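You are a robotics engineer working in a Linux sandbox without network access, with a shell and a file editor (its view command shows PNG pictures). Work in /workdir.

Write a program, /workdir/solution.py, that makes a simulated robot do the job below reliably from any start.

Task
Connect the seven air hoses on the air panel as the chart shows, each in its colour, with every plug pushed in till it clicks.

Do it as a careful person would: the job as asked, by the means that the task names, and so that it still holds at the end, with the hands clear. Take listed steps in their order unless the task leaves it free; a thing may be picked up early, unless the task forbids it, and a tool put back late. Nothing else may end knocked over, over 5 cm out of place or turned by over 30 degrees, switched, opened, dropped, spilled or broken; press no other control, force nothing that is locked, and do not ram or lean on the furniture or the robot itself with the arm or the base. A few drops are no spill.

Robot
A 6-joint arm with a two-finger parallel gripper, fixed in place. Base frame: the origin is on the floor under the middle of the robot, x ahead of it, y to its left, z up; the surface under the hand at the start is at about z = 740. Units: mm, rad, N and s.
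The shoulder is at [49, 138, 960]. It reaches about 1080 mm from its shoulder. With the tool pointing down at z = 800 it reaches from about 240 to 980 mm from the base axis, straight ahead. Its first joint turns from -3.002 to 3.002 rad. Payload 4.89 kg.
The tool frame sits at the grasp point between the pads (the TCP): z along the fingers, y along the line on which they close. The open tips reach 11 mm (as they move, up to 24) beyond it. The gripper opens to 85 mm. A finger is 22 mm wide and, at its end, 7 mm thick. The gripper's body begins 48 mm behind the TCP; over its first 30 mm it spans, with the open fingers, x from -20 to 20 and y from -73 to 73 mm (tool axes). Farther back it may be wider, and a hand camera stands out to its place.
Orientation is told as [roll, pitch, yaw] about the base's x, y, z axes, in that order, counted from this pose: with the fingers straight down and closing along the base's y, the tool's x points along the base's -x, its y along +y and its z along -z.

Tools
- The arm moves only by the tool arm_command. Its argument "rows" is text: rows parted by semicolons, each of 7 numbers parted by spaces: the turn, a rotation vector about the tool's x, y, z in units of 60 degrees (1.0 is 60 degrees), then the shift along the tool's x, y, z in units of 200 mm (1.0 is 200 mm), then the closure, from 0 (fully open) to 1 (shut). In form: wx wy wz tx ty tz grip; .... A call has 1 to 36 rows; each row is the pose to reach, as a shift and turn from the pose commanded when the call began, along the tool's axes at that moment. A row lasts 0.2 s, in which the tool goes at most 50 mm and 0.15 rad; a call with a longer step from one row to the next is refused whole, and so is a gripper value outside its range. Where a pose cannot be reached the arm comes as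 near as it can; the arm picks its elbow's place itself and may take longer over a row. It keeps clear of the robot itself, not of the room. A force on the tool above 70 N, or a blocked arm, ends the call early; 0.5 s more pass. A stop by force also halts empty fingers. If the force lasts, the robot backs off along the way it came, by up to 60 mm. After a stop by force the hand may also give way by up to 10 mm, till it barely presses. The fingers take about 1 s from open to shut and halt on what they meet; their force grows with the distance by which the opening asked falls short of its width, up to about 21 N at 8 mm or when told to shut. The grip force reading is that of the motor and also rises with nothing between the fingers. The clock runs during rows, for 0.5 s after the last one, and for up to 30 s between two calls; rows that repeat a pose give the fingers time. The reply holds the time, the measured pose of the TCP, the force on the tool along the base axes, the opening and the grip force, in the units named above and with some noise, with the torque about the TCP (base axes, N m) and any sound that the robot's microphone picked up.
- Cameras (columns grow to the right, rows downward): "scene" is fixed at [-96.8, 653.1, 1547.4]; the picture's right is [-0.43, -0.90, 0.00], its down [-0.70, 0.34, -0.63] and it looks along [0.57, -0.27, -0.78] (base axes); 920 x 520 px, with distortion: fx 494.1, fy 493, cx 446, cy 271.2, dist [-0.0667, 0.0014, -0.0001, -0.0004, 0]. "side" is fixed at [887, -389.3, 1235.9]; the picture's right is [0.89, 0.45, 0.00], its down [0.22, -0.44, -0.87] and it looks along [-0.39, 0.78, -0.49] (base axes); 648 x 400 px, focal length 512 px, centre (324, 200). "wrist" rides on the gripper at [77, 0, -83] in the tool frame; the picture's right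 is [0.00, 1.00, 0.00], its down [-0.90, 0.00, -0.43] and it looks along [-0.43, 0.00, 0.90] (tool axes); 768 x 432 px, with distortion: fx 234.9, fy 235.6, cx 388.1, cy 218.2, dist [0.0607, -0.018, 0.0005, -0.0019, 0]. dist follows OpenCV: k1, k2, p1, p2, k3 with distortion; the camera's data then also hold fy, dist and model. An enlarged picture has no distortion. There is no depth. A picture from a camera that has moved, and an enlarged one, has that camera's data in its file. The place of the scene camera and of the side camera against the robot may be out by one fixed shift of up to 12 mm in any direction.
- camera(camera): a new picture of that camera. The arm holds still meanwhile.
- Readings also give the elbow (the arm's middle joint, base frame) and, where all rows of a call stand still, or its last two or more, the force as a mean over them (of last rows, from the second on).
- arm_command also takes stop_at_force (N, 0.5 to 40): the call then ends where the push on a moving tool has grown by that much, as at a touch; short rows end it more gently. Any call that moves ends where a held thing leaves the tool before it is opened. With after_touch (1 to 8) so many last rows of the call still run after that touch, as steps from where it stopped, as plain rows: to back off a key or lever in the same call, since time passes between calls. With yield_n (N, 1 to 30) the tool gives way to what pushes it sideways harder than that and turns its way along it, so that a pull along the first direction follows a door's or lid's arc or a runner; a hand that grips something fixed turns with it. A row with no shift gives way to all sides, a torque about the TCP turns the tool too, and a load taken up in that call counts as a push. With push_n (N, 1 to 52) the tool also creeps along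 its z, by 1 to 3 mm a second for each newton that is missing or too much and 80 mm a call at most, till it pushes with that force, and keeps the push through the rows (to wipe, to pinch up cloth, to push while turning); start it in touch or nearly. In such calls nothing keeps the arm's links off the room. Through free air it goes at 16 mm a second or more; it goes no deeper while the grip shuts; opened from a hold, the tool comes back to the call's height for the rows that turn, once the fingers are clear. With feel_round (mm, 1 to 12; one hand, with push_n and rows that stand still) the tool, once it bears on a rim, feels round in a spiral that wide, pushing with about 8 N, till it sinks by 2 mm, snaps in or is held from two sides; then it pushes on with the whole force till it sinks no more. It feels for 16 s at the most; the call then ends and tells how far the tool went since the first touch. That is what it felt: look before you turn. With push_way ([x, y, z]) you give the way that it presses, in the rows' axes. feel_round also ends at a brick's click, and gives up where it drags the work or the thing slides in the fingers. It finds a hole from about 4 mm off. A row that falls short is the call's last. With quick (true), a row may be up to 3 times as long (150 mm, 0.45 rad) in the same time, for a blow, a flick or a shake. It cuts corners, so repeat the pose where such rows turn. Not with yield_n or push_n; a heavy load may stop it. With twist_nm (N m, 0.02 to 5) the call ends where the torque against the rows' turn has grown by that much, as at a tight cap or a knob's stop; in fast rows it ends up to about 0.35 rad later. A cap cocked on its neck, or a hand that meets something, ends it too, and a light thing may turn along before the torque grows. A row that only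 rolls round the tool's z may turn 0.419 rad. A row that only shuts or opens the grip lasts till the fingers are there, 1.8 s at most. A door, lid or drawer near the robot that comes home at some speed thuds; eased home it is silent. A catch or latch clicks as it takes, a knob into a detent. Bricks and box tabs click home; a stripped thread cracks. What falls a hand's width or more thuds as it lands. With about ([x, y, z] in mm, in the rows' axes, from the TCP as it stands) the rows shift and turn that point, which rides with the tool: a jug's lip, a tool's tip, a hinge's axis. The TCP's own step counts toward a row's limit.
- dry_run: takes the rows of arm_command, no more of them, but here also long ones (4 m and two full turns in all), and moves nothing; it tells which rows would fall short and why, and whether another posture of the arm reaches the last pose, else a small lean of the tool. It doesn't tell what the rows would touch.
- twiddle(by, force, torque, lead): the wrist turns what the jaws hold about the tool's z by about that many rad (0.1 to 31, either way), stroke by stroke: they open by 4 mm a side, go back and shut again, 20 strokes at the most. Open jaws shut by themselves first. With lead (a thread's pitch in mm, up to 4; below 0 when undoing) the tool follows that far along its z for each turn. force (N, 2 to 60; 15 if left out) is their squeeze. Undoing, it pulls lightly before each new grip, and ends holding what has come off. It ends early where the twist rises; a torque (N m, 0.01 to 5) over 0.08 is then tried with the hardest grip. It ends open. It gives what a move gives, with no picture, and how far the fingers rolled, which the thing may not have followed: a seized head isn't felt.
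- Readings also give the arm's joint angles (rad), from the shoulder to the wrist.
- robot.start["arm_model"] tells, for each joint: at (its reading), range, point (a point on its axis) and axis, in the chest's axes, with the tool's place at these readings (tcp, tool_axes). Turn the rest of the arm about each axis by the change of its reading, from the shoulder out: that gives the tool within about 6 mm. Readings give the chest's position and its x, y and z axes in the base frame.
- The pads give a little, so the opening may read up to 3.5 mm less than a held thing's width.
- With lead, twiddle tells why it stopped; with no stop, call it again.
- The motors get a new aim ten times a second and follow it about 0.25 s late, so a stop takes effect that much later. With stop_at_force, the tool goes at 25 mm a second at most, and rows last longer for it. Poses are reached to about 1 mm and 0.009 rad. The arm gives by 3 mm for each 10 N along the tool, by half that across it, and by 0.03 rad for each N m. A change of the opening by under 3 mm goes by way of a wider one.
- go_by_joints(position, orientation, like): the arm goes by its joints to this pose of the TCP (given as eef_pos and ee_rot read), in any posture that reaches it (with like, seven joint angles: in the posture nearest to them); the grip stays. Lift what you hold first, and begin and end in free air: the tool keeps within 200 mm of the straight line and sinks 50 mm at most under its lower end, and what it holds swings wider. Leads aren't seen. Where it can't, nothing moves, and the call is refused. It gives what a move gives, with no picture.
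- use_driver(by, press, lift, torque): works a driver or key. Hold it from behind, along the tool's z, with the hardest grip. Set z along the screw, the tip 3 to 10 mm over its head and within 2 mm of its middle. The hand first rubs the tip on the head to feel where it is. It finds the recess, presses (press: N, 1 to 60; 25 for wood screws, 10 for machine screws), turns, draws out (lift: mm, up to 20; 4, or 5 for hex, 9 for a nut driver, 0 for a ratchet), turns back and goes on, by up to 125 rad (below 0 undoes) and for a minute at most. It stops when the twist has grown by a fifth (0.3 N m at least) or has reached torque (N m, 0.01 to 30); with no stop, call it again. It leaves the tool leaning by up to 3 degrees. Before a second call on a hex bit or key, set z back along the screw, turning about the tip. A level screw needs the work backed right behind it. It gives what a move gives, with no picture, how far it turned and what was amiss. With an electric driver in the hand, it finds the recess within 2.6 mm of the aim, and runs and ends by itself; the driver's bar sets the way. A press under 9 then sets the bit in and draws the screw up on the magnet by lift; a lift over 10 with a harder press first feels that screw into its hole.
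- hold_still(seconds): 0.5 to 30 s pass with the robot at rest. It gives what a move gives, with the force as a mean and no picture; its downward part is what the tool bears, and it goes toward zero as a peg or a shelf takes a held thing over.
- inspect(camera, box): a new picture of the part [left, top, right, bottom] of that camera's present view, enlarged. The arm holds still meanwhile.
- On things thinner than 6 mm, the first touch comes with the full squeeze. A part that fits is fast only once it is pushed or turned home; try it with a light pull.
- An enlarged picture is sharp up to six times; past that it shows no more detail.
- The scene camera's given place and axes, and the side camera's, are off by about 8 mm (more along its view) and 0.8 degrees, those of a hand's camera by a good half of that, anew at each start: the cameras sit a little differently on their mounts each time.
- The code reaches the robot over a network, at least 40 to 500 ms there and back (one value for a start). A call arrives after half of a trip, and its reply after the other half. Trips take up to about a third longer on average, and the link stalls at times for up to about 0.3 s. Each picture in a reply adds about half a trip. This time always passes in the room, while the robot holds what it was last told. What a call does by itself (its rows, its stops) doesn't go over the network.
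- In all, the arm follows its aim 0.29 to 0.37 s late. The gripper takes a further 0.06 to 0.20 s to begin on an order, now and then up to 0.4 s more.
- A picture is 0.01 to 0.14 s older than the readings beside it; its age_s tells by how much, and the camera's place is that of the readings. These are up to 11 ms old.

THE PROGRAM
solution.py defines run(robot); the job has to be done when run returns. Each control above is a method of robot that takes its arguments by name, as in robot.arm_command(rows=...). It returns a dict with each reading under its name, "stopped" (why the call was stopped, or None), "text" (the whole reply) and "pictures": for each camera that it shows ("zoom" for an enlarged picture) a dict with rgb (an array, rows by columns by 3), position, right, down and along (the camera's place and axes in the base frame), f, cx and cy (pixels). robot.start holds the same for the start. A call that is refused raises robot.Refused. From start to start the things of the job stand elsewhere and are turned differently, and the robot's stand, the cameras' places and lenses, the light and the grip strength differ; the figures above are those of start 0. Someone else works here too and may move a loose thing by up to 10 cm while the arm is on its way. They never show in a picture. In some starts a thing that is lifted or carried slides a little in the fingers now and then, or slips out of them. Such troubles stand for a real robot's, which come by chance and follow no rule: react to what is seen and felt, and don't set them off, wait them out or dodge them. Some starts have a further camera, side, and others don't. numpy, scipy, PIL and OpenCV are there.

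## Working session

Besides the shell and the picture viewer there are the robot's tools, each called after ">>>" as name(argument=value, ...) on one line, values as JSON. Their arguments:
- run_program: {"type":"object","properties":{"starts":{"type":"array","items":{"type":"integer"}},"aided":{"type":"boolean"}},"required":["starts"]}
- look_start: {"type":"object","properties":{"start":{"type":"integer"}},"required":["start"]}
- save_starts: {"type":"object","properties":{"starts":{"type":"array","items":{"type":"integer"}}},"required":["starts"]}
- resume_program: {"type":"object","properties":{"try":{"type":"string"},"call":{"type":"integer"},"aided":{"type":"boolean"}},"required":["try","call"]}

Start 0 reads:
clock: 0.0
eef_pos: [596.9, 177.8, 1094.8]
ee_rot: [0.0, 0.0, 0.0]
wrist_force: [-0.9, 0.3, -0.4]
torque: [0.01, 0.02, 0.03]
finger_gap: 85.1
finger_force: 0.0
joint angles: [0.08, 0.141, 0.0, 1.541, 1.682, 1.571, 0.08]
elbow: [119.4, 11.5, 1381.0]
chest position: [0.2, 0.1, 960.1]
chest axes: [[1.0, 0.0, 0.0], [0.0, 1.0, 0.0], [0.0, 0.0, 1.0]]
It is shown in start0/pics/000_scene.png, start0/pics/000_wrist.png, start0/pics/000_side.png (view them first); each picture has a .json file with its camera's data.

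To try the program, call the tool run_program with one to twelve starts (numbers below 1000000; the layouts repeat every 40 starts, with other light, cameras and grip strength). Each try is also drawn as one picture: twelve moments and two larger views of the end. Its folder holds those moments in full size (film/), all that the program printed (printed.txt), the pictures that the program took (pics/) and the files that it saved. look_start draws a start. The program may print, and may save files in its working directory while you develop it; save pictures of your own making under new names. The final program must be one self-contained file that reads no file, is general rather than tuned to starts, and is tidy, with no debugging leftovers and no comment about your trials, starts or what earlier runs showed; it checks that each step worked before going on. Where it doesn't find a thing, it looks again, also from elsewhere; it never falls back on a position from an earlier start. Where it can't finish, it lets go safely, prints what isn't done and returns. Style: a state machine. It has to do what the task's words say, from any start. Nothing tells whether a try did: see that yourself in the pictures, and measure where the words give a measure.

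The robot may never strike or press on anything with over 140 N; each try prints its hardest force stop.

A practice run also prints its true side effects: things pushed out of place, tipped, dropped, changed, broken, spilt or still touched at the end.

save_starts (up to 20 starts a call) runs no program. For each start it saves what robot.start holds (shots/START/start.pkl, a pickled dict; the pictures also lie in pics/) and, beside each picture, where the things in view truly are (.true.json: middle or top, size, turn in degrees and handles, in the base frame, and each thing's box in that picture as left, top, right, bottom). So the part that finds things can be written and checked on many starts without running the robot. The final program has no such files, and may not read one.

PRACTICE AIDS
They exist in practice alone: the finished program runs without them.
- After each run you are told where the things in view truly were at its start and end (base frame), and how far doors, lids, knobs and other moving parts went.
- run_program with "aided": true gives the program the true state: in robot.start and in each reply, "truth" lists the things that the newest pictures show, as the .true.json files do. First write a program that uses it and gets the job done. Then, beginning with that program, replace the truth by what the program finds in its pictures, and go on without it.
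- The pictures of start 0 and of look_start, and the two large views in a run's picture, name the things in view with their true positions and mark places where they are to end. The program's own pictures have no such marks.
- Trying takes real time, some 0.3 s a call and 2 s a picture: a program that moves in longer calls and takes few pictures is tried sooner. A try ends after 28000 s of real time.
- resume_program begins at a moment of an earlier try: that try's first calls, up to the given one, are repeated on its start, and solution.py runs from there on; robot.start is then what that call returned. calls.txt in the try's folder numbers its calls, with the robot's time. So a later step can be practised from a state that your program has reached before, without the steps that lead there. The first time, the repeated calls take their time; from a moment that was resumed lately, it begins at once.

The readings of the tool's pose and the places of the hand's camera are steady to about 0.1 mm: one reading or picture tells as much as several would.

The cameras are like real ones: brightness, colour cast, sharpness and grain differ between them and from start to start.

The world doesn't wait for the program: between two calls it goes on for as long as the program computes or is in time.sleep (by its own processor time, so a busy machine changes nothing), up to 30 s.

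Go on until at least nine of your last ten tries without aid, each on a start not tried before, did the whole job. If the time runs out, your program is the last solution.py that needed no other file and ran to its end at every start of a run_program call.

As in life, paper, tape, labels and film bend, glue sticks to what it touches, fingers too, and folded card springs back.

```bash
cd /workdir; ls -laR . | head -50; cat start0/pics/*.json; nproc; free -g; python3 -c "import cv2, numpy, scipy; print(cv2.__version__, numpy.__version__, scipy.__version__)"; python3 --version; pip list 2>/dev/null
```

```text
.:
total 16
drwxr-xr-x  4 agent agent 4096 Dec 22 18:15 .
drwxr-xr-x 22 root  root  4096 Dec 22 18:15 ..
drwxr-xr-x  2 agent agent 4096 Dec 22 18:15 pics
drwxr-xr-x  3 agent agent 4096 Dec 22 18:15 start0

./pics:
total 8
drwxr-xr-x 2 agent agent 4096 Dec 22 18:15 .
drwxr-xr-x 4 agent agent 4096 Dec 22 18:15 ..

./start0:
total 12
drwxr-xr-x 3 agent agent 4096 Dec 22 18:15 .
drwxr-xr-x 4 agent agent 4096 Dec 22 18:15 ..
drwxr-xr-x 2 agent agent 4096 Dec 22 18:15 pics

./start0/pics:
total 1520
drwxr-xr-x 2 agent agent   4096 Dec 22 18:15 .
drwxr-xr-x 3 agent agent   4096 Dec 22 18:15 ..
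-rw-r--r-- 1 agent agent    276 Jan  1  1970 000_scene.json
-rw-r--r-- 1 agent agent 654401 Jan  1  1970 000_scene.png
-rw-r--r-- 1 agent agent    194 Jan  1  1970 000_side.json
-rw-r--r-- 1 agent agent 424907 Jan  1  1970 000_side.png
-rw-r--r-- 1 agent agent    272 Jan  1  1970 000_wrist.json
-rw-r--r-- 1 agent agent 453497 Jan  1  1970 000_wrist.png
{"position": [-96.8, 653.1, 1547.4], "right": [-0.4322, -0.9018, 0.0], "down": [-0.6989, 0.335, -0.6319], "along": [0.5698, -0.2731, -0.7751], "f": 494.1, "cx": 446.0, "cy": 271.2, "fy": 493.0, "dist": [-0.0667, 0.0014, -0.0001, -0.0004, 0], "model": "radial", "age_s": 0.095}{"position": [887.0, -389.3, 1235.9], "right": [0.8923, 0.4515, 0.0], "down": [0.2212, -0.4372, -0.8717], "along": [-0.3936, 0.7778, -0.49], "f": 512.4, "cx": 324.0, "cy": 200.0, "age_s": 0.096}{"position": [519.0, 177.1, 1177.4], "right": [-0.0014, 1.0, -0.0006], "down": [0.9036, 0.0015, 0.4284], "along": [0.4284, 0.0001, -0.9036], "f": 234.9, "cx": 388.1, "cy": 218.2, "fy": 235.6, "dist": [0.0607, -0.018, 0.0005, -0.0019, 0], "model": "radial", "age_s": 0.094}2
               total        used        free      shared  buff/cache   available
Mem:               3           0           3           0           0           3
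Swap:              0           0           0
4.12.0 2.3.5 1.16.1
Python 3.13.15
```

View /workdir/start0/pics/000_scene.png

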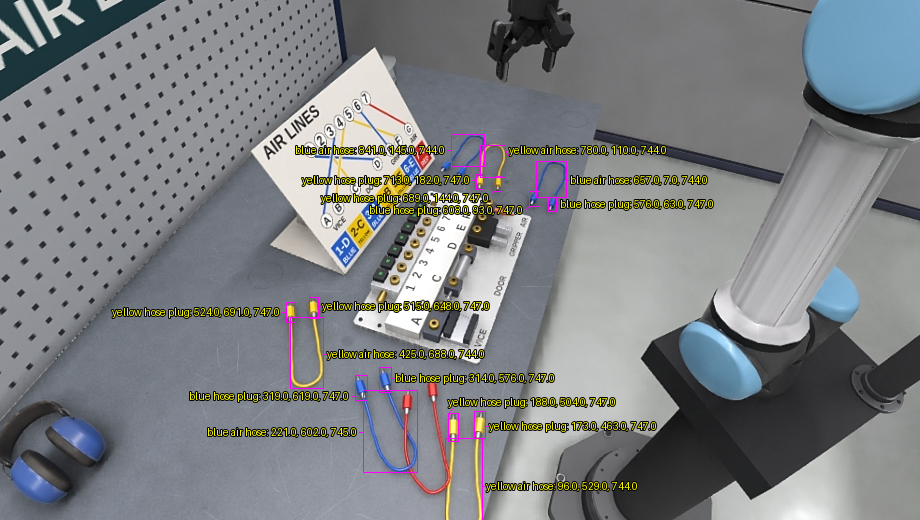

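View /workdir/start0/pics/000_wrist.png

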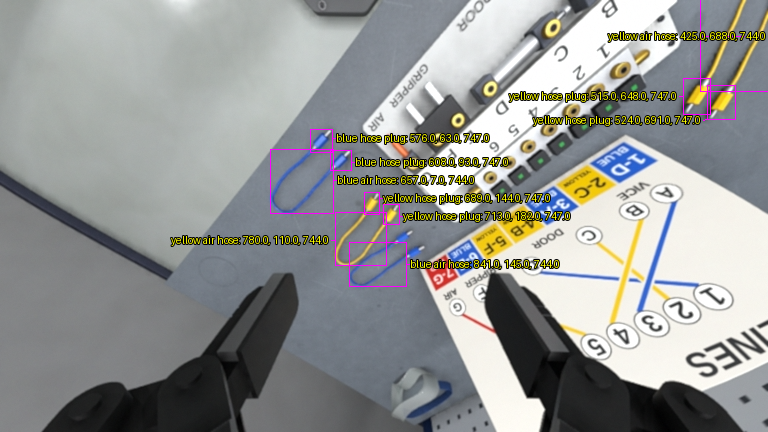

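View /workdir/start0/pics/000_side.png

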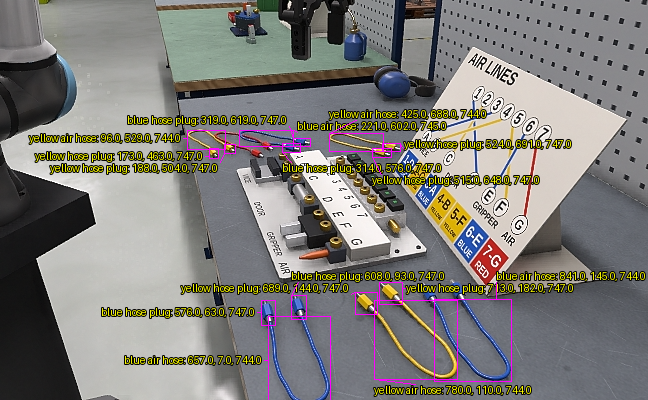

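>>> save_starts(starts=[0,1,2,3,4,5,6,7,8,9,10,11,12,13,14,15,16,17,18,19])

```text
shots/0: start.pkl, pics/000_scene.true.json, pics/000_wrist.true.json, pics/000_side.true.json
shots/1: start.pkl, pics/000_scene.true.json, pics/000_wrist.true.json, pics/000_side.true.json
shots/2: start.pkl, pics/000_scene.true.json, pics/000_wrist.true.json, pics/000_side.true.json
shots/3: start.pkl, pics/000_scene.true.json, pics/000_wrist.true.json, pics/000_side.true.json
shots/4: start.pkl, pics/000_scene.true.json, pics/000_wrist.true.json, pics/000_side.true.json
shots/5: start.pkl, pics/000_scene.true.json, pics/000_wrist.true.json, pics/000_side.true.json
shots/6: start.pkl, pics/000_scene.true.json, pics/000_wrist.true.json, pics/000_side.true.json
shots/7: start.pkl, pics/000_scene.true.json, pics/000_wrist.true.json, pics/000_side.true.json
shots/8: start.pkl, pics/000_scene.true.json, pics/000_wrist.true.json, pics/000_side.true.json
shots/9: start.pkl, pics/000_scene.true.json, pics/000_wrist.true.json, pics/000_side.true.json
shots/10: start.pkl, pics/000_scene.true.json, pics/000_wrist.true.json, pics/000_side.true.json
shots/11: start.pkl, pics/000_scene.true.json, pics/000_wrist.true.json, pics/000_side.true.json
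shots/12: start.pkl, pics/000_scene.true.json, pics/000_wrist.true.json, pics/000_side.true.json
shots/13: start.pkl, pics/000_scene.true.json, pics/000_wrist.true.json, pics/000_side.true.json
shots/14: start.pkl, pics/000_scene.true.json, pics/000_wrist.true.json, pics/000_side.true.json
shots/15: start.pkl, pics/000_scene.true.json, pics/000_wrist.true.json, pics/000_side.true.json
shots/16: start.pkl, pics/000_scene.true.json, pics/000_wrist.true.json, pics/000_side.true.json
shots/17: start.pkl, pics/000_scene.true.json, pics/000_wrist.true.json, pics/000_side.true.json
shots/18: start.pkl, pics/000_scene.true.json, pics/000_wrist.true.json, pics/000_side.true.json
shots/19: start.pkl, pics/000_scene.true.json, pics/000_wrist.true.json, pics/000_side.true.json
```

>>> save_starts(starts=[20,21,22,23,24,25,26,27,28,29,30,31,32,33,34,35,36,37,38,39])

```text
shots/20: start.pkl, pics/000_scene.true.json, pics/000_wrist.true.json, pics/000_side.true.json
shots/21: start.pkl, pics/000_scene.true.json, pics/000_wrist.true.json, pics/000_side.true.json
shots/22: start.pkl, pics/000_scene.true.json, pics/000_wrist.true.json, pics/000_side.true.json
shots/23: start.pkl, pics/000_scene.true.json, pics/000_wrist.true.json, pics/000_side.true.json
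shots/24: start.pkl, pics/000_scene.true.json, pics/000_wrist.true.json, pics/000_side.true.json
shots/25: start.pkl, pics/000_scene.true.json, pics/000_wrist.true.json, pics/000_side.true.json
shots/26: start.pkl, pics/000_scene.true.json, pics/000_wrist.true.json, pics/000_side.true.json
shots/27: start.pkl, pics/000_scene.true.json, pics/000_wrist.true.json, pics/000_side.true.json
shots/28: start.pkl, pics/000_scene.true.json, pics/000_wrist.true.json, pics/000_side.true.json
shots/29: start.pkl, pics/000_scene.true.json, pics/000_wrist.true.json, pics/000_side.true.json
shots/30: start.pkl, pics/000_scene.true.json, pics/000_wrist.true.json, pics/000_side.true.json
shots/31: start.pkl, pics/000_scene.true.json, pics/000_wrist.true.json, pics/000_side.true.json
shots/32: start.pkl, pics/000_scene.true.json, pics/000_wrist.true.json, pics/000_side.true.json
shots/33: start.pkl, pics/000_scene.true.json, pics/000_wrist.true.json, pics/000_side.true.json
shots/34: start.pkl, pics/000_scene.true.json, pics/000_wrist.true.json, pics/000_side.true.json
shots/35: start.pkl, pics/000_scene.true.json, pics/000_wrist.true.json, pics/000_side.true.json
shots/36: start.pkl, pics/000_scene.true.json, pics/000_wrist.true.json, pics/000_side.true.json
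shots/37: start.pkl, pics/000_scene.true.json, pics/000_wrist.true.json, pics/000_side.true.json
shots/38: start.pkl, pics/000_scene.true.json, pics/000_wrist.true.json, pics/000_side.true.json
shots/39: start.pkl, pics/000_scene.true.json, pics/000_wrist.true.json, pics/000_side.true.json
```

View /workdir/view/m0.jpg

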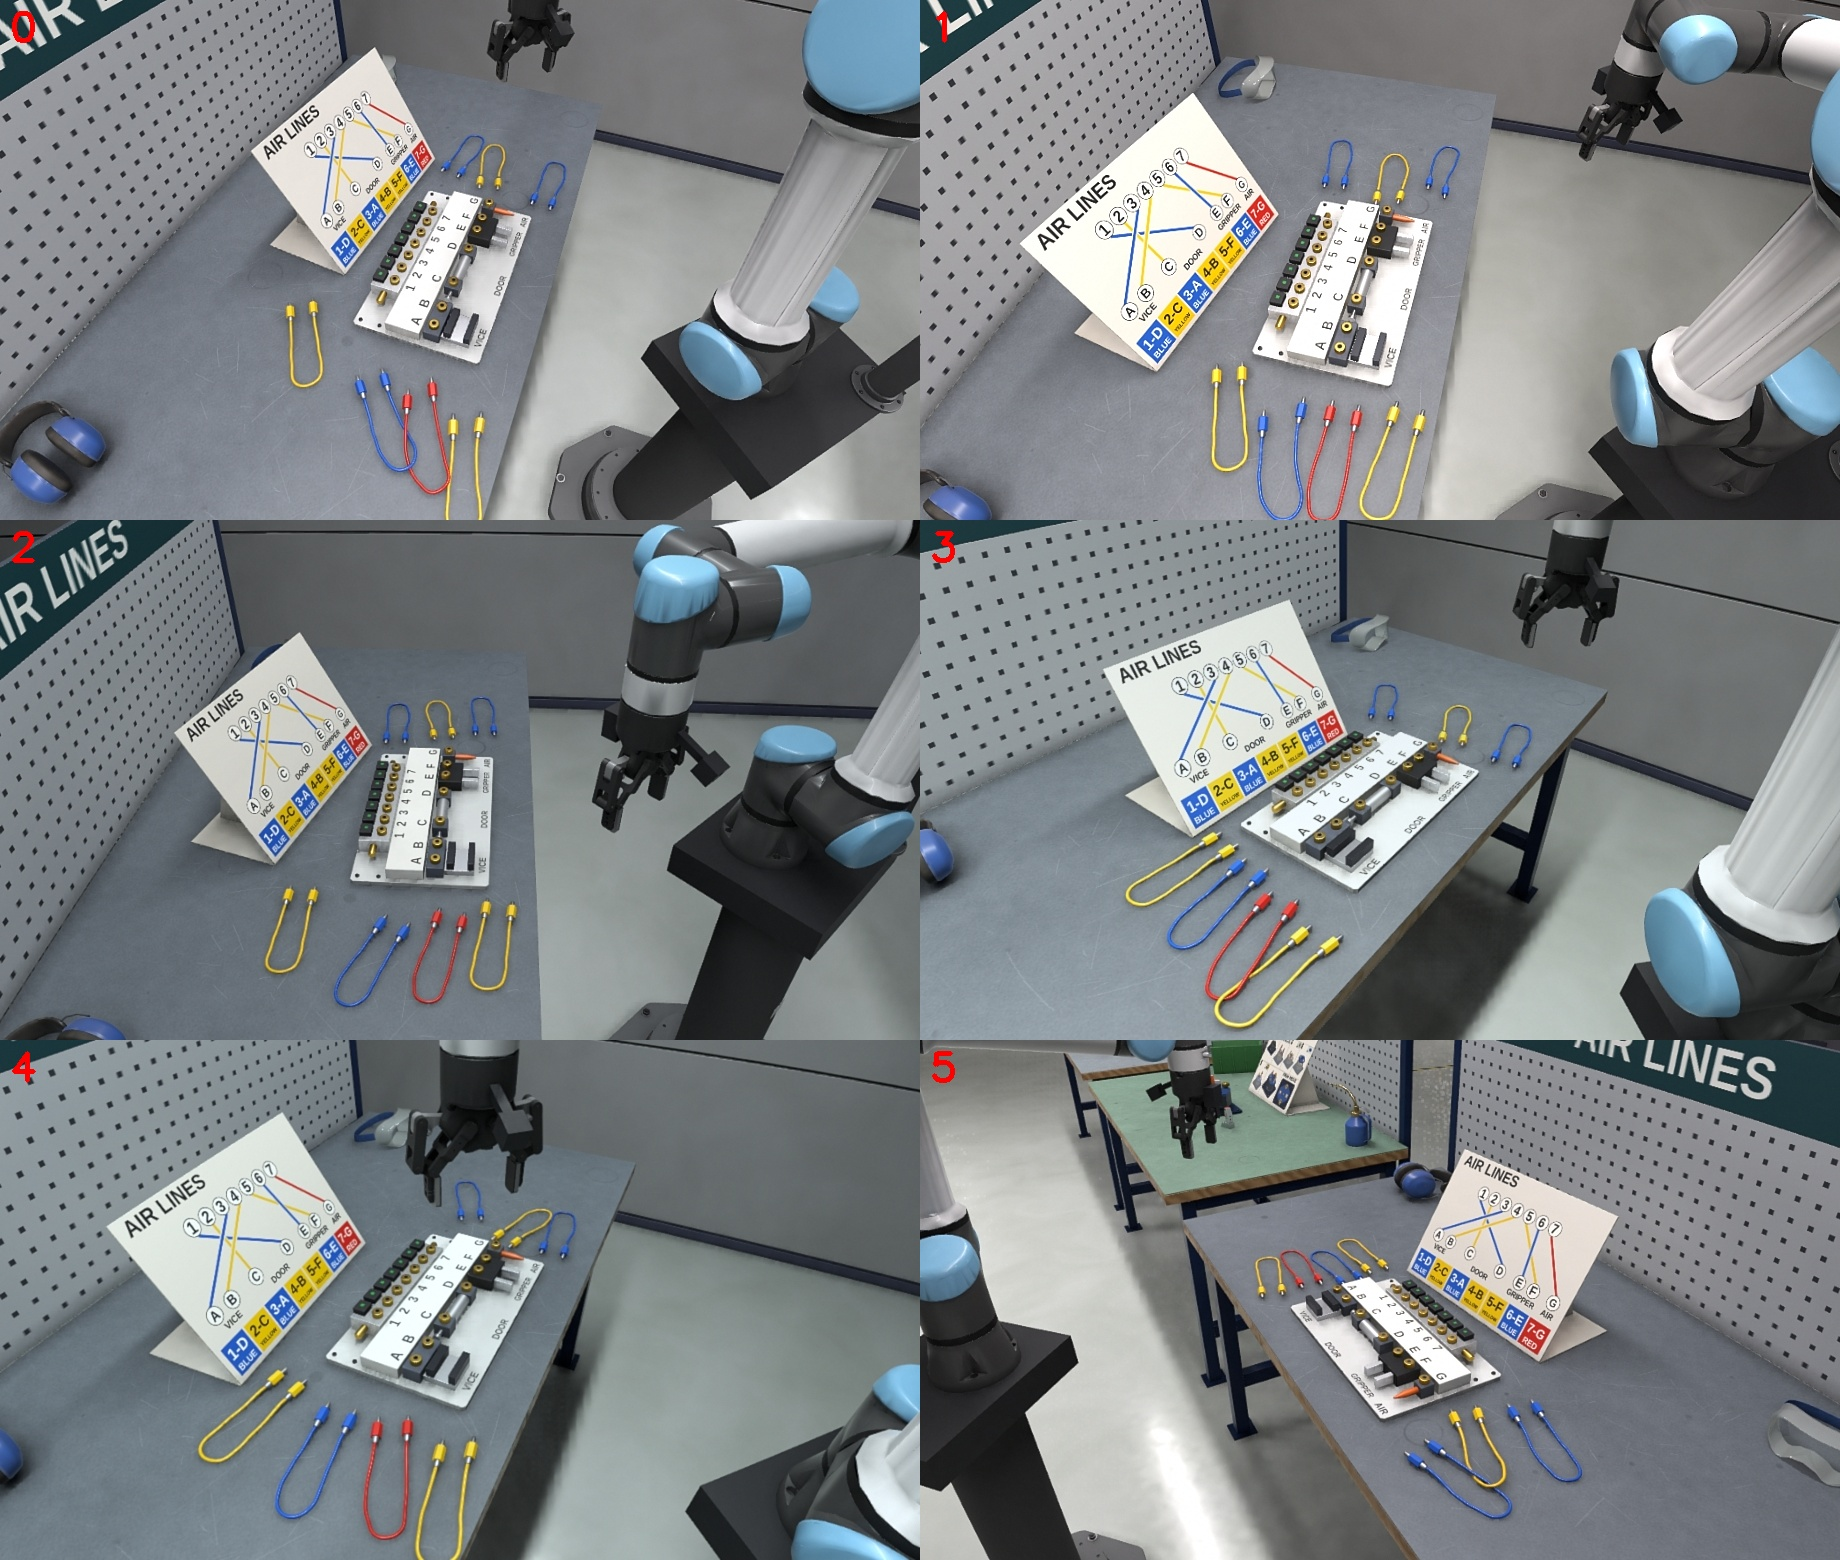

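```bash
cd /workdir; cat > dev/m2.py <<'E'
import pickle, cv2, numpy as np, sys, json
sys.path.insert(0,'dev')
from montage import load
def proj(p,X):
    d=np.asarray(X,float)-p['position']; x=d@p['right']/(d@p['along']); y=d@p['down']/(d@p['along'])
    k=p.get('dist',[0]*5); r=x*x+y*y; g=1+k[0]*r+k[1]*r*r
    return np.stack([p['f']*x*g+p['cx'],p.get('fy',p['f'])*y*g+p['cy']],-1)
tiles=[]
for i in range(40):
    s=load(i); T={}
    for c in ('scene','side','wrist'):
        for t in json.load(open(f'shots/{i}/pics/000_{c}.true.json'))['things']:
            T[(t['name'],tuple(t['centre']))]=t
    P=np.array([k[1] for k in T if 'plug' in k[0]])
    print(i,set(k[0] for k in T if 'hose' not in k[0]),len(P),P.min(0),P.max(0), 'r',np.hypot(P[:,0],P[:,1]).min().round(),np.hypot(P[:,0],P[:,1]).max().round())
    # ortho
    p=s['pictures']['scene']
    gx,gy=np.meshgrid(np.arange(1100,-200,-3.),np.arange(1000,-600,-3.),indexing='ij')
    uv=proj(p,np.stack([gx,gy,gx*0+P[:,2].min()],-1)).astype(np.float32)
    im=cv2.remap(p['rgb'][:,:,::-1],uv[...,0],uv[...,1],cv2.INTER_LINEAR); cv2.putText(im,str(i),(10,40),0,1.3,(0,0,255),3)
    cv2.circle(im,(333,366),8,(0,0,255),-1)
    tiles.append(im)
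for g in range(0,40,20):
    cv2.imwrite(f'view/o{g}.jpg',cv2.resize(np.vstack([np.hstack(tiles[g+k:g+k+4]) for k in range(0,20,4)]),None,fx=.9,fy=.9,interpolation=cv2.INTER_AREA))
E
python3 dev/m2.py
```

```text
0 set() 10 [173.  63. 747.] [713. 691. 747.] r 494.0 867.0
1 set() 10 [337. -20. 747.] [823. 589. 747.] r 477.0 832.0
2 set() 10 [276.  49. 747.] [789. 692. 747.] r 506.0 892.0
3 set() 10 [285.  81. 747.] [798. 673. 747.] r 573.0 854.0
4 set() 10 [344.   2. 747.] [824. 600. 747.] r 499.0 831.0
5 set() 10 [401.  58. 747.] [919. 648. 747.] r 606.0 939.0
6 set() 10 [351. 184. 747.] [875. 739. 747.] r 654.0 980.0
7 set() 10 [292.   2. 747.] [797. 650. 747.] r 489.0 823.0
8 set() 10 [270.  63. 747.] [791. 651. 747.] r 517.0 807.0
9 set() 10 [336. -46. 747.] [866. 522. 747.] r 446.0 866.0
10 set() 10 [405.  -7. 747.] [920. 575. 747.] r 539.0 925.0
11 set() 10 [352.  47. 747.] [893. 648. 747.] r 550.0 906.0
12 set() 10 [303.  55. 747.] [830. 610. 747.] r 503.0 842.0
13 set() 10 [236. 117. 747.] [787. 745. 747.] r 575.0 889.0
14 set() 10 [316. 113. 747.] [809. 721. 747.] r 563.0 894.0
15 set() 10 [358. -28. 747.] [903. 557. 747.] r 487.0 905.0
16 set() 10 [242.  15. 747.] [749. 638. 747.] r 463.0 858.0
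17 set() 10 [347.  69. 747.] [876. 714. 747.] r 604.0 904.0
18 set() 10 [344. 130. 747.] [855. 730. 747.] r 605.0 965.0
19 set() 10 [415.  54. 747.] [921. 666. 747.] r 603.0 939.0
20 set() 10 [347.  -1. 747.] [867. 579. 747.] r 491.0 872.0
21 set() 10 [360.  54. 747.] [900. 616. 747.] r 535.0 909.0
22 set() 10 [380. 111. 747.] [886. 725. 747.] r 680.0 1003.0
23 set() 10 [364. 231. 747.] [849. 791. 747.] r 670.0 979.0
24 set() 10 [463.  78. 747.] [971. 721. 747.] r 660.0 992.0
25 set() 10 [282.  51. 747.] [786. 667. 747.] r 487.0 896.0
26 set() 10 [269.  49. 747.] [817. 644. 747.] r 523.0 861.0
27 set() 10 [275.  80. 747.] [783. 684. 747.] r 515.0 865.0
28 set() 10 [279.  47. 747.] [827. 602. 747.] r 513.0 837.0
29 set() 10 [335. 222. 747.] [875. 803. 747.] r 672.0 992.0
30 set() 10 [356. 110. 747.] [836. 777. 747.] r 616.0 974.0
31 set() 10 [280. 127. 747.] [833. 692. 747.] r 571.0 866.0
32 set() 10 [465.  43. 747.] [953. 647. 747.] r 606.0 991.0
33 set() 10 [364.   4. 747.] [860. 609. 747.] r 530.0 871.0
34 set() 10 [206.  92. 747.] [751. 693. 747.] r 521.0 842.0
35 set() 10 [423.   8. 747.] [948. 671. 747.] r 581.0 1009.0
36 set() 10 [349. -30. 747.] [873. 569. 747.] r 509.0 907.0
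37 set() 10 [334. -48. 747.] [773. 545. 747.] r 455.0 777.0
38 set() 10 [226.  15. 747.] [745. 649. 747.] r 480.0 785.0
39 set() 10 [278. 125. 747.] [814. 761. 747.] r 553.0 953.0
```

View /workdir/view/o0.jpg

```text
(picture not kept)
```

View /workdir/view/o20.jpg

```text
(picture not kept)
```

```bash
cd /workdir; cat > dev/base.py <<'E'
import numpy as np, cv2, pickle, time
from scipy.spatial.transform import Rotation as Rot
R0=np.diag([-1.,1.,-1.])
def pose(r):
    return np.array(r['eef_pos'],float), Rot.from_euler('xyz',r['ee_rot']).as_matrix()@R0
def Rz(a): return Rot.from_euler('z',a).as_matrix()
def Ry(a): return Rot.from_euler('y',a).as_matrix()
def Rx(a): return Rot.from_euler('x',a).as_matrix()
class Arm:
    def __init__(s,robot):
        s.r=robot; s.last=robot.start; s.p,s.R=pose(robot.start); s.g=0.0; s.n=0; s.log=[]
    def rows(s,way,step=45,turn=0.14):
        out=[];p,R,g=s.p,s.R,s.g
        for (p1,R1,g1) in way:
            w=Rot.from_matrix(R.T@R1).as_rotvec()
            n=int(max(1,np.ceil(np.linalg.norm(p1-p)/step),np.ceil(np.linalg.norm(w)/turn)))
            for k in range(1,n+1):
                out.append((p+(p1-p)*k/n,R@Rot.from_rotvec(w*k/n).as_matrix(),g1))
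            p,R,g=p1,R1,g1
        return out
    def send(s,rows,**kw):
        t=[]
        for p,R,g in rows:
            w=Rot.from_matrix(s.R.T@R).as_rotvec()/(np.pi/3); d=s.R.T@(p-s.p)/200
            t.append(' '.join('%.5f'%v for v in [*w,*d,g]))
        t0=time.time()
        r=s.r.arm_command(rows=';'.join(t),**kw); s.last=r
        s.p,s.R,s.g=rows[-1]
        if r['stopped']: s.p,s.R=pose(r)
        pm,Rm=pose(r)
        print('cmd',len(rows),'real %.1f'%(time.time()-t0),'clock',r['clock'],'err',np.round(pm-s.p,1),np.round(Rot.from_matrix(Rm@s.R.T).as_rotvec(),3),'F',r['wrist_force'],'gap',r['finger_gap'],r['stopped'],list(r.get('pictures',{})))
        return r
    def go(s,p=None,R=None,g=None,step=45,turn=0.14,**kw):
        rows=s.rows([(s.p if p is None else np.array(p,float),s.R if R is None else R,s.g if g is None else g)],step,turn)
        for k in range(0,len(rows),36):
            r=s.send(rows[k:k+36],**kw)
            if r['stopped']: break
        return r
    def snap(s,cam='wrist',box=None,name=None):
        t0=time.time()
        r=s.r.camera(camera=cam) if box is None else s.r.inspect(camera=cam,box=list(box))
        pic=r['pictures'][cam if box is None else 'zoom']
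        pic=dict(pic); pic['tool']=pose(r); pic['truth']=r.get('truth'); pic['gap']=r['finger_gap']
        name=name or 'p%03d'%s.n; s.n+=1
        pickle.dump(pic,open(name+'.pkl','wb'))
        print('snap',name,cam,box,pic['rgb'].shape,'f',pic['f'],pic['cx'],pic['cy'],'real %.1f'%(time.time()-t0),'clock',r['clock'])
        return pic
E
cat dev/base.py > solution.py; cat >> solution.py <<'E'
def run(robot):
    a=Arm(robot)
    print(robot.start.get('truth'))
    C=np.array([500,380,780.])
    yaw=np.radians(40)
    a.snap('scene',(340,180,540,370))
    print(a.last['text'])
    def look(target,dist,yaw,tilt):
        R=Rz(yaw)@Ry(np.radians(25.4-tilt))@R0
        al=R@np.array([-.4284,0,.9036])
        cam=target-al*dist
        return cam-R@np.array([77,0,-83.]),R
    r=a.go(*look(C,330,yaw,0))
    print(r['text'])
    a.snap(); a.snap(box=(192,54,576,270)); a.snap(box=(234,100,384,250));a.snap(box=(384,100,534,250))
    for t,d,y,tl in [(C,260,yaw,30),(C,260,yaw+1.2,35),(C,260,yaw-1.2,35),(np.array([320,600,747.]),170,yaw,10)]:
        r=a.go(*look(t,d,y,tl)); print(r['joint angles'])
        a.snap(); a.snap(box=(234,100,534,270))
    a.snap(box=(320,180,448,252))
    print(robot.hold_still(seconds=1)['text'])
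E
```

```text
(no output)
```

>>> run_program(starts=[0], aided=true)

```text
start 0: the program crashed; ended at 0 s after 1 calls; force stops 0; side effects: none; picture: runs/003_start0/film.png
truly, at the start (base frame, mm): blue air hose middle [221.0, 602.0, 745.0]; blue hose plug middle [314.0, 576.0, 747.0], turned -99.0 degrees; blue hose plug middle [319.0, 619.0, 747.0], turned 160.0 degrees; yellow air hose middle [780.0, 110.0, 744.0]; yellow hose plug middle [689.0, 144.0, 747.0], turned 125.0 degrees; yellow hose plug middle [713.0, 182.0, 747.0], turned 129.0 degrees; blue air hose middle [657.0, 7.0, 744.0]; blue hose plug middle [576.0, 63.0, 747.0], turned 137.0 degrees; blue hose plug middle [608.0, 93.0, 747.0], turned 134.0 degrees; yellow air hose middle [96.0, 529.0, 744.0]; yellow hose plug middle [173.0, 463.0, 747.0], turned 165.0 degrees; yellow hose plug middle [188.0, 504.0, 747.0], turned 140.0 degrees; yellow air hose middle [425.0, 688.0, 744.0]; yellow hose plug middle [515.0, 648.0, 747.0], turned 177.0 degrees; yellow hose plug middle [524.0, 691.0, 747.0], turned 162.0 degrees; blue air hose middle [841.0, 145.0, 744.0]
truly, at the end (base frame, mm): blue air hose middle [221.0, 602.0, 745.0]; blue hose plug middle [314.0, 576.0, 747.0], turned -99.0 degrees; blue hose plug middle [319.0, 619.0, 747.0], turned 160.0 degrees; yellow air hose middle [780.0, 110.0, 744.0]; yellow hose plug middle [689.0, 144.0, 747.0], turned 125.0 degrees; yellow hose plug middle [713.0, 182.0, 747.0], turned 129.0 degrees; blue air hose middle [657.0, 7.0, 744.0]; blue hose plug middle [576.0, 63.0, 747.0], turned 137.0 degrees; blue hose plug middle [608.0, 93.0, 747.0], turned 134.0 degrees; yellow air hose middle [96.0, 529.0,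 744.0]; yellow hose plug middle [173.0, 463.0, 747.0], turned 165.0 degrees; yellow hose plug middle [188.0, 504.0, 747.0], turned 140.0 degrees; yellow air hose middle [425.0, 688.0, 744.0]; yellow hose plug middle [515.0, 648.0, 747.0], turned 177.0 degrees; yellow hose plug middle [524.0, 691.0, 747.0], turned 162.0 degrees; blue air hose middle [841.0, 145.0, 744.0]
 90, 'foot_top_z': [740.0, 754.0]}, {'name': 'yellow hose plug', 'centre': [713.0, 182.0, 747.0], 'size': [14.0, 16.0, 47.0], 'yaw': 129.0, 'tilt': 90, 'foot_top_z': [740.0, 754.0]}, {'name': 'blue air hose', 'centre': [657.0, 7.0, 744.0], 'corners': [[711.0, -22.0, 743.0], [623.0, 76.0, 747.0], [591.0, 46.0, 747.0], [686.0, -45.0, 742.0]], 'top_z': 748.0}, {'name': 'blue hose plug', 'centre': [576.0, 63.0, 747.0], 'size': [14.0, 16.0, 47.0], 'yaw': 137.0, 'tilt': 90, 'foot_top_z': [740.0, 754.0]}, {'name': 'blue hose plug', 'centre': [608.0, 93.0, 747.0], 'size': [14.0, 16.0, 47.0], 'yaw': 134.0, 'tilt': 90, 'foot_top_z': [740.0, 754.0]}, {'name': 'yellow air hose', 'centre': [96.0, 529.0, 744.0], 'corners': [[168.0, 514.0, 747.0], [51.0, 573.0, 743.0], [35.0, 541.0, 742.0], [154.0, 476.0, 747.0]], 'top_z': 748.0}, {'name': 'yellow hose plug', 'centre': [173.0, 463.0, 747.0], 'size': [14.0, 16.0, 47.0], 'yaw': 165.0, 'tilt': 90, 'foot_top_z': [740.0, 754.0]}, {'name': 'yellow hose plug', 'centre': [188.0, 504.0, 747.0], 'size': [14.0, 16.0, 47.0], 'yaw': 140.0, 'tilt': 90, 'foot_top_z': [740.0, 754.0]}, {'name': 'yellow air hose', 'centre': [425.0, 688.0, 744.0], 'corners': [[502.0, 696.0, 747.0], [373.0, 720.0, 743.0], [366.0, 680.0, 743.0], [493.0, 652.0, 747.0]], 'top_z': 748.0}, {'name': 'yellow hose plug', 'centre': [515.0, 648.0, 747.0], 'size': [14.0, 16.0, 47.0], 'yaw': 177.0, 'tilt': 90, 'foot_top_z':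 [740.0, 754.0]}, {'name': 'yellow hose plug', 'centre': [524.0, 691.0, 747.0], 'size': [14.0, 16.0, 47.0], 'yaw': 162.0, 'tilt': 90, 'foot_top_z': [740.0, 754.0]}, {'name': 'blue air hose', 'centre': [841.0, 145.0, 744.0], 'corners': [[812.0, 214.0, 747.0], [778.0, 189.0, 747.0], [867.0, 91.0, 742.0], [893.0, 111.0, 743.0]], 'top_z': 748.0}]
Traceback (most recent call last):
  File "solution.py", line 53, in run
    a.snap('scene',(340,180,540,370))
    ~~~~~~^^^^^^^^^^^^^^^^^^^^^^^^^^^
  File "solution.py", line 43, in snap
    pic=dict(pic); pic['tool']=pose(r); pic['truth']=r.get('truth'); pic['gap']=r['finger_gap']
                               ~~~~^^^
  File "solution.py", line 5, in pose
    return np.array(r['eef_pos'],float), Rot.from_euler('xyz',r['ee_rot']).as_matrix()@R0
                    ~^^^^^^^^^^^
KeyError: 'eef_pos'
```

```bash
cd /workdir; sed -i "s/pic\['tool'\]=pose(r)/pic['tool']=pose(s.last)/; s/pic\['gap'\]=r\['finger_gap'\]/pic['gap']=s.last['finger_gap']/; s/(time.time()-t0),'clock',r\['clock'\])$/(time.time()-t0),list(r),r['text'][:200])/" dev/base.py solution.py; sed -i "/print(robot.start.get('truth'))/d" solution.py; grep -n "snap'" solution.py
```

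```text
46:        print('snap',name,cam,box,pic['rgb'].shape,'f',pic['f'],pic['cx'],pic['cy'],'real %.1f'%(time.time()-t0),list(r),r['text'][:200])
```

>>> run_program(starts=[0])

```text
start 0: the program ran to its end; ended at 18 s after 20 calls; force stops 0; side effects: none; picture: runs/004_start0/film.png
truly, at the start (base frame, mm): blue air hose middle [221.0, 602.0, 745.0]; blue hose plug middle [314.0, 576.0, 747.0], turned -99.0 degrees; blue hose plug middle [319.0, 619.0, 747.0], turned 160.0 degrees; yellow air hose middle [780.0, 110.0, 744.0]; yellow hose plug middle [689.0, 144.0, 747.0], turned 125.0 degrees; yellow hose plug middle [713.0, 182.0, 747.0], turned 129.0 degrees; blue air hose middle [657.0, 7.0, 744.0]; blue hose plug middle [576.0, 63.0, 747.0], turned 137.0 degrees; blue hose plug middle [608.0, 93.0, 747.0], turned 134.0 degrees; yellow air hose middle [96.0, 529.0, 744.0]; yellow hose plug middle [173.0, 463.0, 747.0], turned 165.0 degrees; yellow hose plug middle [188.0, 504.0, 747.0], turned 140.0 degrees; yellow air hose middle [425.0, 688.0, 744.0]; yellow hose plug middle [515.0, 648.0, 747.0], turned 177.0 degrees; yellow hose plug middle [524.0, 691.0, 747.0], turned 162.0 degrees; blue air hose middle [841.0, 145.0, 744.0]
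truly, at the end (base frame, mm): blue air hose middle [221.0, 602.0, 745.0]; blue hose plug middle [314.0, 576.0, 747.0], turned -99.0 degrees; blue hose plug middle [319.0, 619.0, 747.0], turned 160.0 degrees; yellow air hose middle [780.0, 110.0, 744.0]; yellow hose plug middle [689.0, 144.0, 747.0], turned 125.0 degrees; yellow hose plug middle [713.0, 182.0, 747.0], turned 129.0 degrees; blue air hose middle [657.0, 7.0, 744.0]; blue hose plug middle [576.0, 63.0, 747.0], turned 137.0 degrees; blue hose plug middle [608.0, 93.0, 747.0], turned 134.0 degrees; yellow air hose middle [96.0, 529.0, 744.0]; yellow hose plug middle [173.0, 463.0, 747.0], turned 165.0 degrees; yellow hose plug middle [188.0, 504.0, 747.0], turned 140.0 degrees; yellow air hose middle [425.0, 688.0, 744.0]; yellow hose plug middle [515.0, 648.0, 747.0], turned 177.0 degrees; yellow hose plug middle [524.0, 691.0, 747.0], turned 162.0 degrees; blue air hose middle [841.0, 145.0, 744.0]
cx and cy of its own
cmd 4 real 1.3 clock 4.6 err [ 0.4 -0.   1.9] [ 0.001 -0.001 -0.001] F [0.0, 0.6, 0.2] gap 85.1 None []
[0.45, 0.166, 0.0, 1.986, 2.232, 1.552, -0.244]
snap p005 wrist None (432, 768, 3) f 234.9 388.1 218.2 real 1.6 ['stopped', 'text', 'taken', 'pictures'] taken
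snap p006 wrist (234, 100, 534, 270) (435, 768, 3) f 609.4 392.7 301.7 real 1.4 ['stopped', 'text', '2.59 times; it has an f, cx and cy of its own', 'pictures'] 2.59 times; it has an f, cx and cy of its own
cmd 9 real 1.7 clock 7.6 err [ 0.7 -0.8  0.1] [0.003 0.003 0.001] F [-0.4, -0.4, -0.1] gap 85.1 None []
[0.297, 0.246, 0.0, 1.885, 2.124, 1.4, -1.604]
snap p007 wrist None (432, 768, 3) f 234.9 388.1 218.2 real 2.1 ['stopped', 'text', 'taken', 'pictures'] taken
snap p008 wrist (234, 100, 534, 270) (435, 768, 3) f 609.4 392.7 301.7 real 1.2 ['stopped', 'text', '2.59 times; it has an f, cx and cy of its own', 'pictures'] 2.59 times; it has an f, cx and cy of its own
cmd 18 real 2.5 clock 12.4 err [0.7 0.3 0.2] [-0.001 -0.003  0.003] F [-0.6, -0.3, 0.6] gap 85.1 None []
[0.639, 0.264, 0.0, 1.887, 2.224, 1.724, 1.133]
snap p009 wrist None (432, 768, 3) f 234.9 388.1 218.2 real 1.3 ['stopped', 'text', 'taken', 'pictures'] taken
snap p010 wrist (234, 100, 534, 270) (435, 768, 3) f 609.4 392.7 301.7 real 1.2 ['stopped', 'text', '2.59 times; it has an f, cx and cy of its own', 'pictures'] 2.59 times; it has an f, cx and cy of its own
cmd 10 real 2.6 clock 15.7 err [ 0.2 -0.3  0.2] [-0.002 -0.002 -0.001] F [-0.2, -0.2, 0.1] gap 85.1 None []
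[0.925, 0.742, 0.0, 1.365, 1.843, 1.515, 0.222]
snap p011 wrist None (432, 768, 3) f 234.9 388.1 218.2 real 1.6 ['stopped', 'text', 'taken', 'pictures'] taken
snap p012 wrist (234, 100, 534, 270) (435, 768, 3) f 609.4 392.7 301.7 real 1.5 ['stopped', 'text', '2.59 times; it has an f, cx and cy of its own', 'pictures'] 2.59 times; it has an f, cx and cy of its own
snap p013 wrist (320, 180, 448, 252) (435, 768, 3) f 1416.1 407.5 230.5 real 1.1 ['stopped', 'text', '6.03 times; it has an f, cx and cy of its own', 'pictures'] 6.03 times; it has an f, cx and cy of its own
clock: 18.0
eef_pos: [337.7, 614.3, 814.2]
ee_rot: [-0.002, 0.271, 0.696]
wrist_force: [0.2, -0.2, -0.4]
mean force: [-0.06, 0.15, -0.14]
torque: [0.01, 0.0, 0.0]
finger_gap: 85.1
finger_force: 0.1
joint angles: [0.925, 0.742, 0.0, 1.365, 1.843, 1.513, 0.22]
elbow: [227.3, 232.8, 1274.1]
chest position: [0.2, 0.1, 960.1]
chest axes: [[1.0, 0.0, 0.0], [0.0, 1.0, 0.0], [0.0, 0.0, 1.0]]
```

```bash
cd /workdir; ls runs/004_start0 runs/004_start0/pics; head -30 runs/004_start0/printed.txt; cat runs/004_start0/calls.txt | head -5; cat > dev/tile.py <<'E'
import sys,pickle,cv2,numpy as np
def rd(f):
    if f.endswith('pkl'): return pickle.load(open(f,'rb'))['rgb'][:,:,::-1].copy()
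    return cv2.imread(f)
def tile(ims,cols=2,w=None,labels=None):
    W=w or max(i.shape[1] for i in ims)
    if w: ims=[cv2.resize(i,(w,int(i.shape[0]*w/i.shape[1])),interpolation=cv2.INTER_AREA) for i in ims]
    rows=[]
    for k in range(0,len(ims),cols):
        r=ims[k:k+cols]; H=max(i.shape[0] for i in r); o=np.zeros((H,W*cols,3),np.uint8)
        for j,i in enumerate(r):
            o[:i.shape[0],j*W:j*W+i.shape[1]]=i
            if labels: cv2.putText(o,labels[k+j],(j*W+5,18),0,.6,(255,0,255),2)
        rows.append(o)
    return np.vstack(rows)
if __name__=='__main__':
    out,cols,w=sys.argv[1],int(sys.argv[2]),int(sys.argv[3])
    fs=sys.argv[4:]
    cv2.imwrite(out,tile([rd(f) for f in fs],cols,w or None,[f.split('/')[-1][:-4] for f in fs]),[1,92])
E
cd runs/004_start0; python3 ../../dev/tile.py ../../view/a.jpg 2 0 $(find . -name 'p00[0-5].pkl' | sort);  python3 ../../dev/tile.py ../../view/b.jpg 2 0 $(find . -name 'p0*.pkl' | sort | tail -n 8)
```

```text
runs/004_start0:
calls.txt
film
film.png
p000.pkl
p001.pkl
p002.pkl
p003.pkl
p004.pkl
p005.pkl
p006.pkl
p007.pkl
p008.pkl
p009.pkl
p010.pkl
p011.pkl
p012.pkl
p013.pkl
pics
printed.txt
solution.py

runs/004_start0/pics:
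000_scene.json
000_scene.png
000_side.json
000_side.png
000_wrist.json
000_wrist.png
001_zoom.json
001_zoom.png
003_wrist.json
003_wrist.png
004_zoom.json
004_zoom.png
005_zoom.json
005_zoom.png
006_zoom.json
006_zoom.png
008_wrist.json
008_wrist.png
009_zoom.json
009_zoom.png
012_wrist.json
012_wrist.png
013_zoom.json
013_zoom.png
015_wrist.json
015_wrist.png
016_zoom.json
016_zoom.png
019_wrist.json
019_wrist.png
020_zoom.json
020_zoom.png
021_zoom.json
021_zoom.png
snap p000 scene (340, 180, 540, 370) (518, 920, 3) f 1335.1 476.1 248.3 real 2.2 ['stopped', 'text', '2.70 times; it has an f, cx and cy of its own', 'pictures'] 2.70 times; it has an f, cx and cy of its own
clock: 0.0
eef_pos: [596.9, 177.8, 1094.8]
ee_rot: [0.0, 0.0, 0.0]
wrist_force: [-0.9, 0.3, -0.4]
torque: [0.01, 0.02, 0.03]
finger_gap: 85.1
finger_force: 0.0
joint angles: [0.08, 0.141, 0.0, 1.541, 1.682, 1.571, 0.08]
elbow: [119.4, 11.5, 1381.0]
chest position: [0.2, 0.1, 960.1]
chest axes: [[1.0, 0.0, 0.0], [0.0, 1.0, 0.0], [0.0, 0.0, 1.0]]
cmd 6 real 1.5 clock 2.1 err [1.4 1.4 0.7] [-0.002 -0.005  0.   ] F [0.7, -0.2, 0.0] gap 85.1 None []
clock: 2.1
eef_pos: [527.6, 403.4, 1002.7]
ee_rot: [-0.005, 0.441, 0.696]
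wrist_force: [0.7, -0.2, 0.0]
torque: [0.01, 0.02, 0.04]
finger_gap: 85.1
finger_force: 0.1
joint angles: [0.524, 0.571, 0.0, 1.138, 1.272, 1.648, -0.155]
elbow: [254.5, 122.6, 1318.7]
joints allow a turn about the tool's z of: [3.142, -2.793]
chest position: [0.1, 0.2, 960.1]
chest axes: [[1.0, 0.0001, 0.0001], [-0.0001, 1.0, -0.0001], [-0.0001, 0.0001, 1.0]]
snap p001 wrist None (432, 768, 3) f 234.9 388.1 218.2 real 1.6 ['stopped', 'text', 'taken', 'pictures'] taken
snap p002 wrist (192, 54, 576, 270) (435, 768, 3) f 483.5 390.1 329.2 real 1.4 ['stopped', 'text', '2.06 times; it has an f, cx and cy of its own', 'pictures'] 2.06 times; it has an f, cx and cy of its own
snap p003 wrist (234, 100, 384, 250) (435, 768, 3) f 690.8 610.3 341.9 real 1.6 ['stopped', 'text', '2.94 times; it has an f, cx and cy of its own', 'pictures'] 2.94 times; it has an f, cx and cy of its own
snap p004 wrist (384, 100, 534, 250) (435, 768, 3) f 690.8 179.0 341.9 real 1.4 ['stopped', 'text', '2.94 times; it has an f, cx and cy of its own', 'pictures'] 2.94 times; it has an f, cx and cy of its own
cmd 4 real 1.3 clock 4.6 err [ 0.4 -0.   1.9] [ 0.001 -0.001 -0.001] F [0.0, 0.6, 0.2] gap 85.1 None []
1 0.1 s inspect
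2 2.1 s arm_command
3 2.3 s camera
4 2.5 s inspect
5 2.7 s inspect
```

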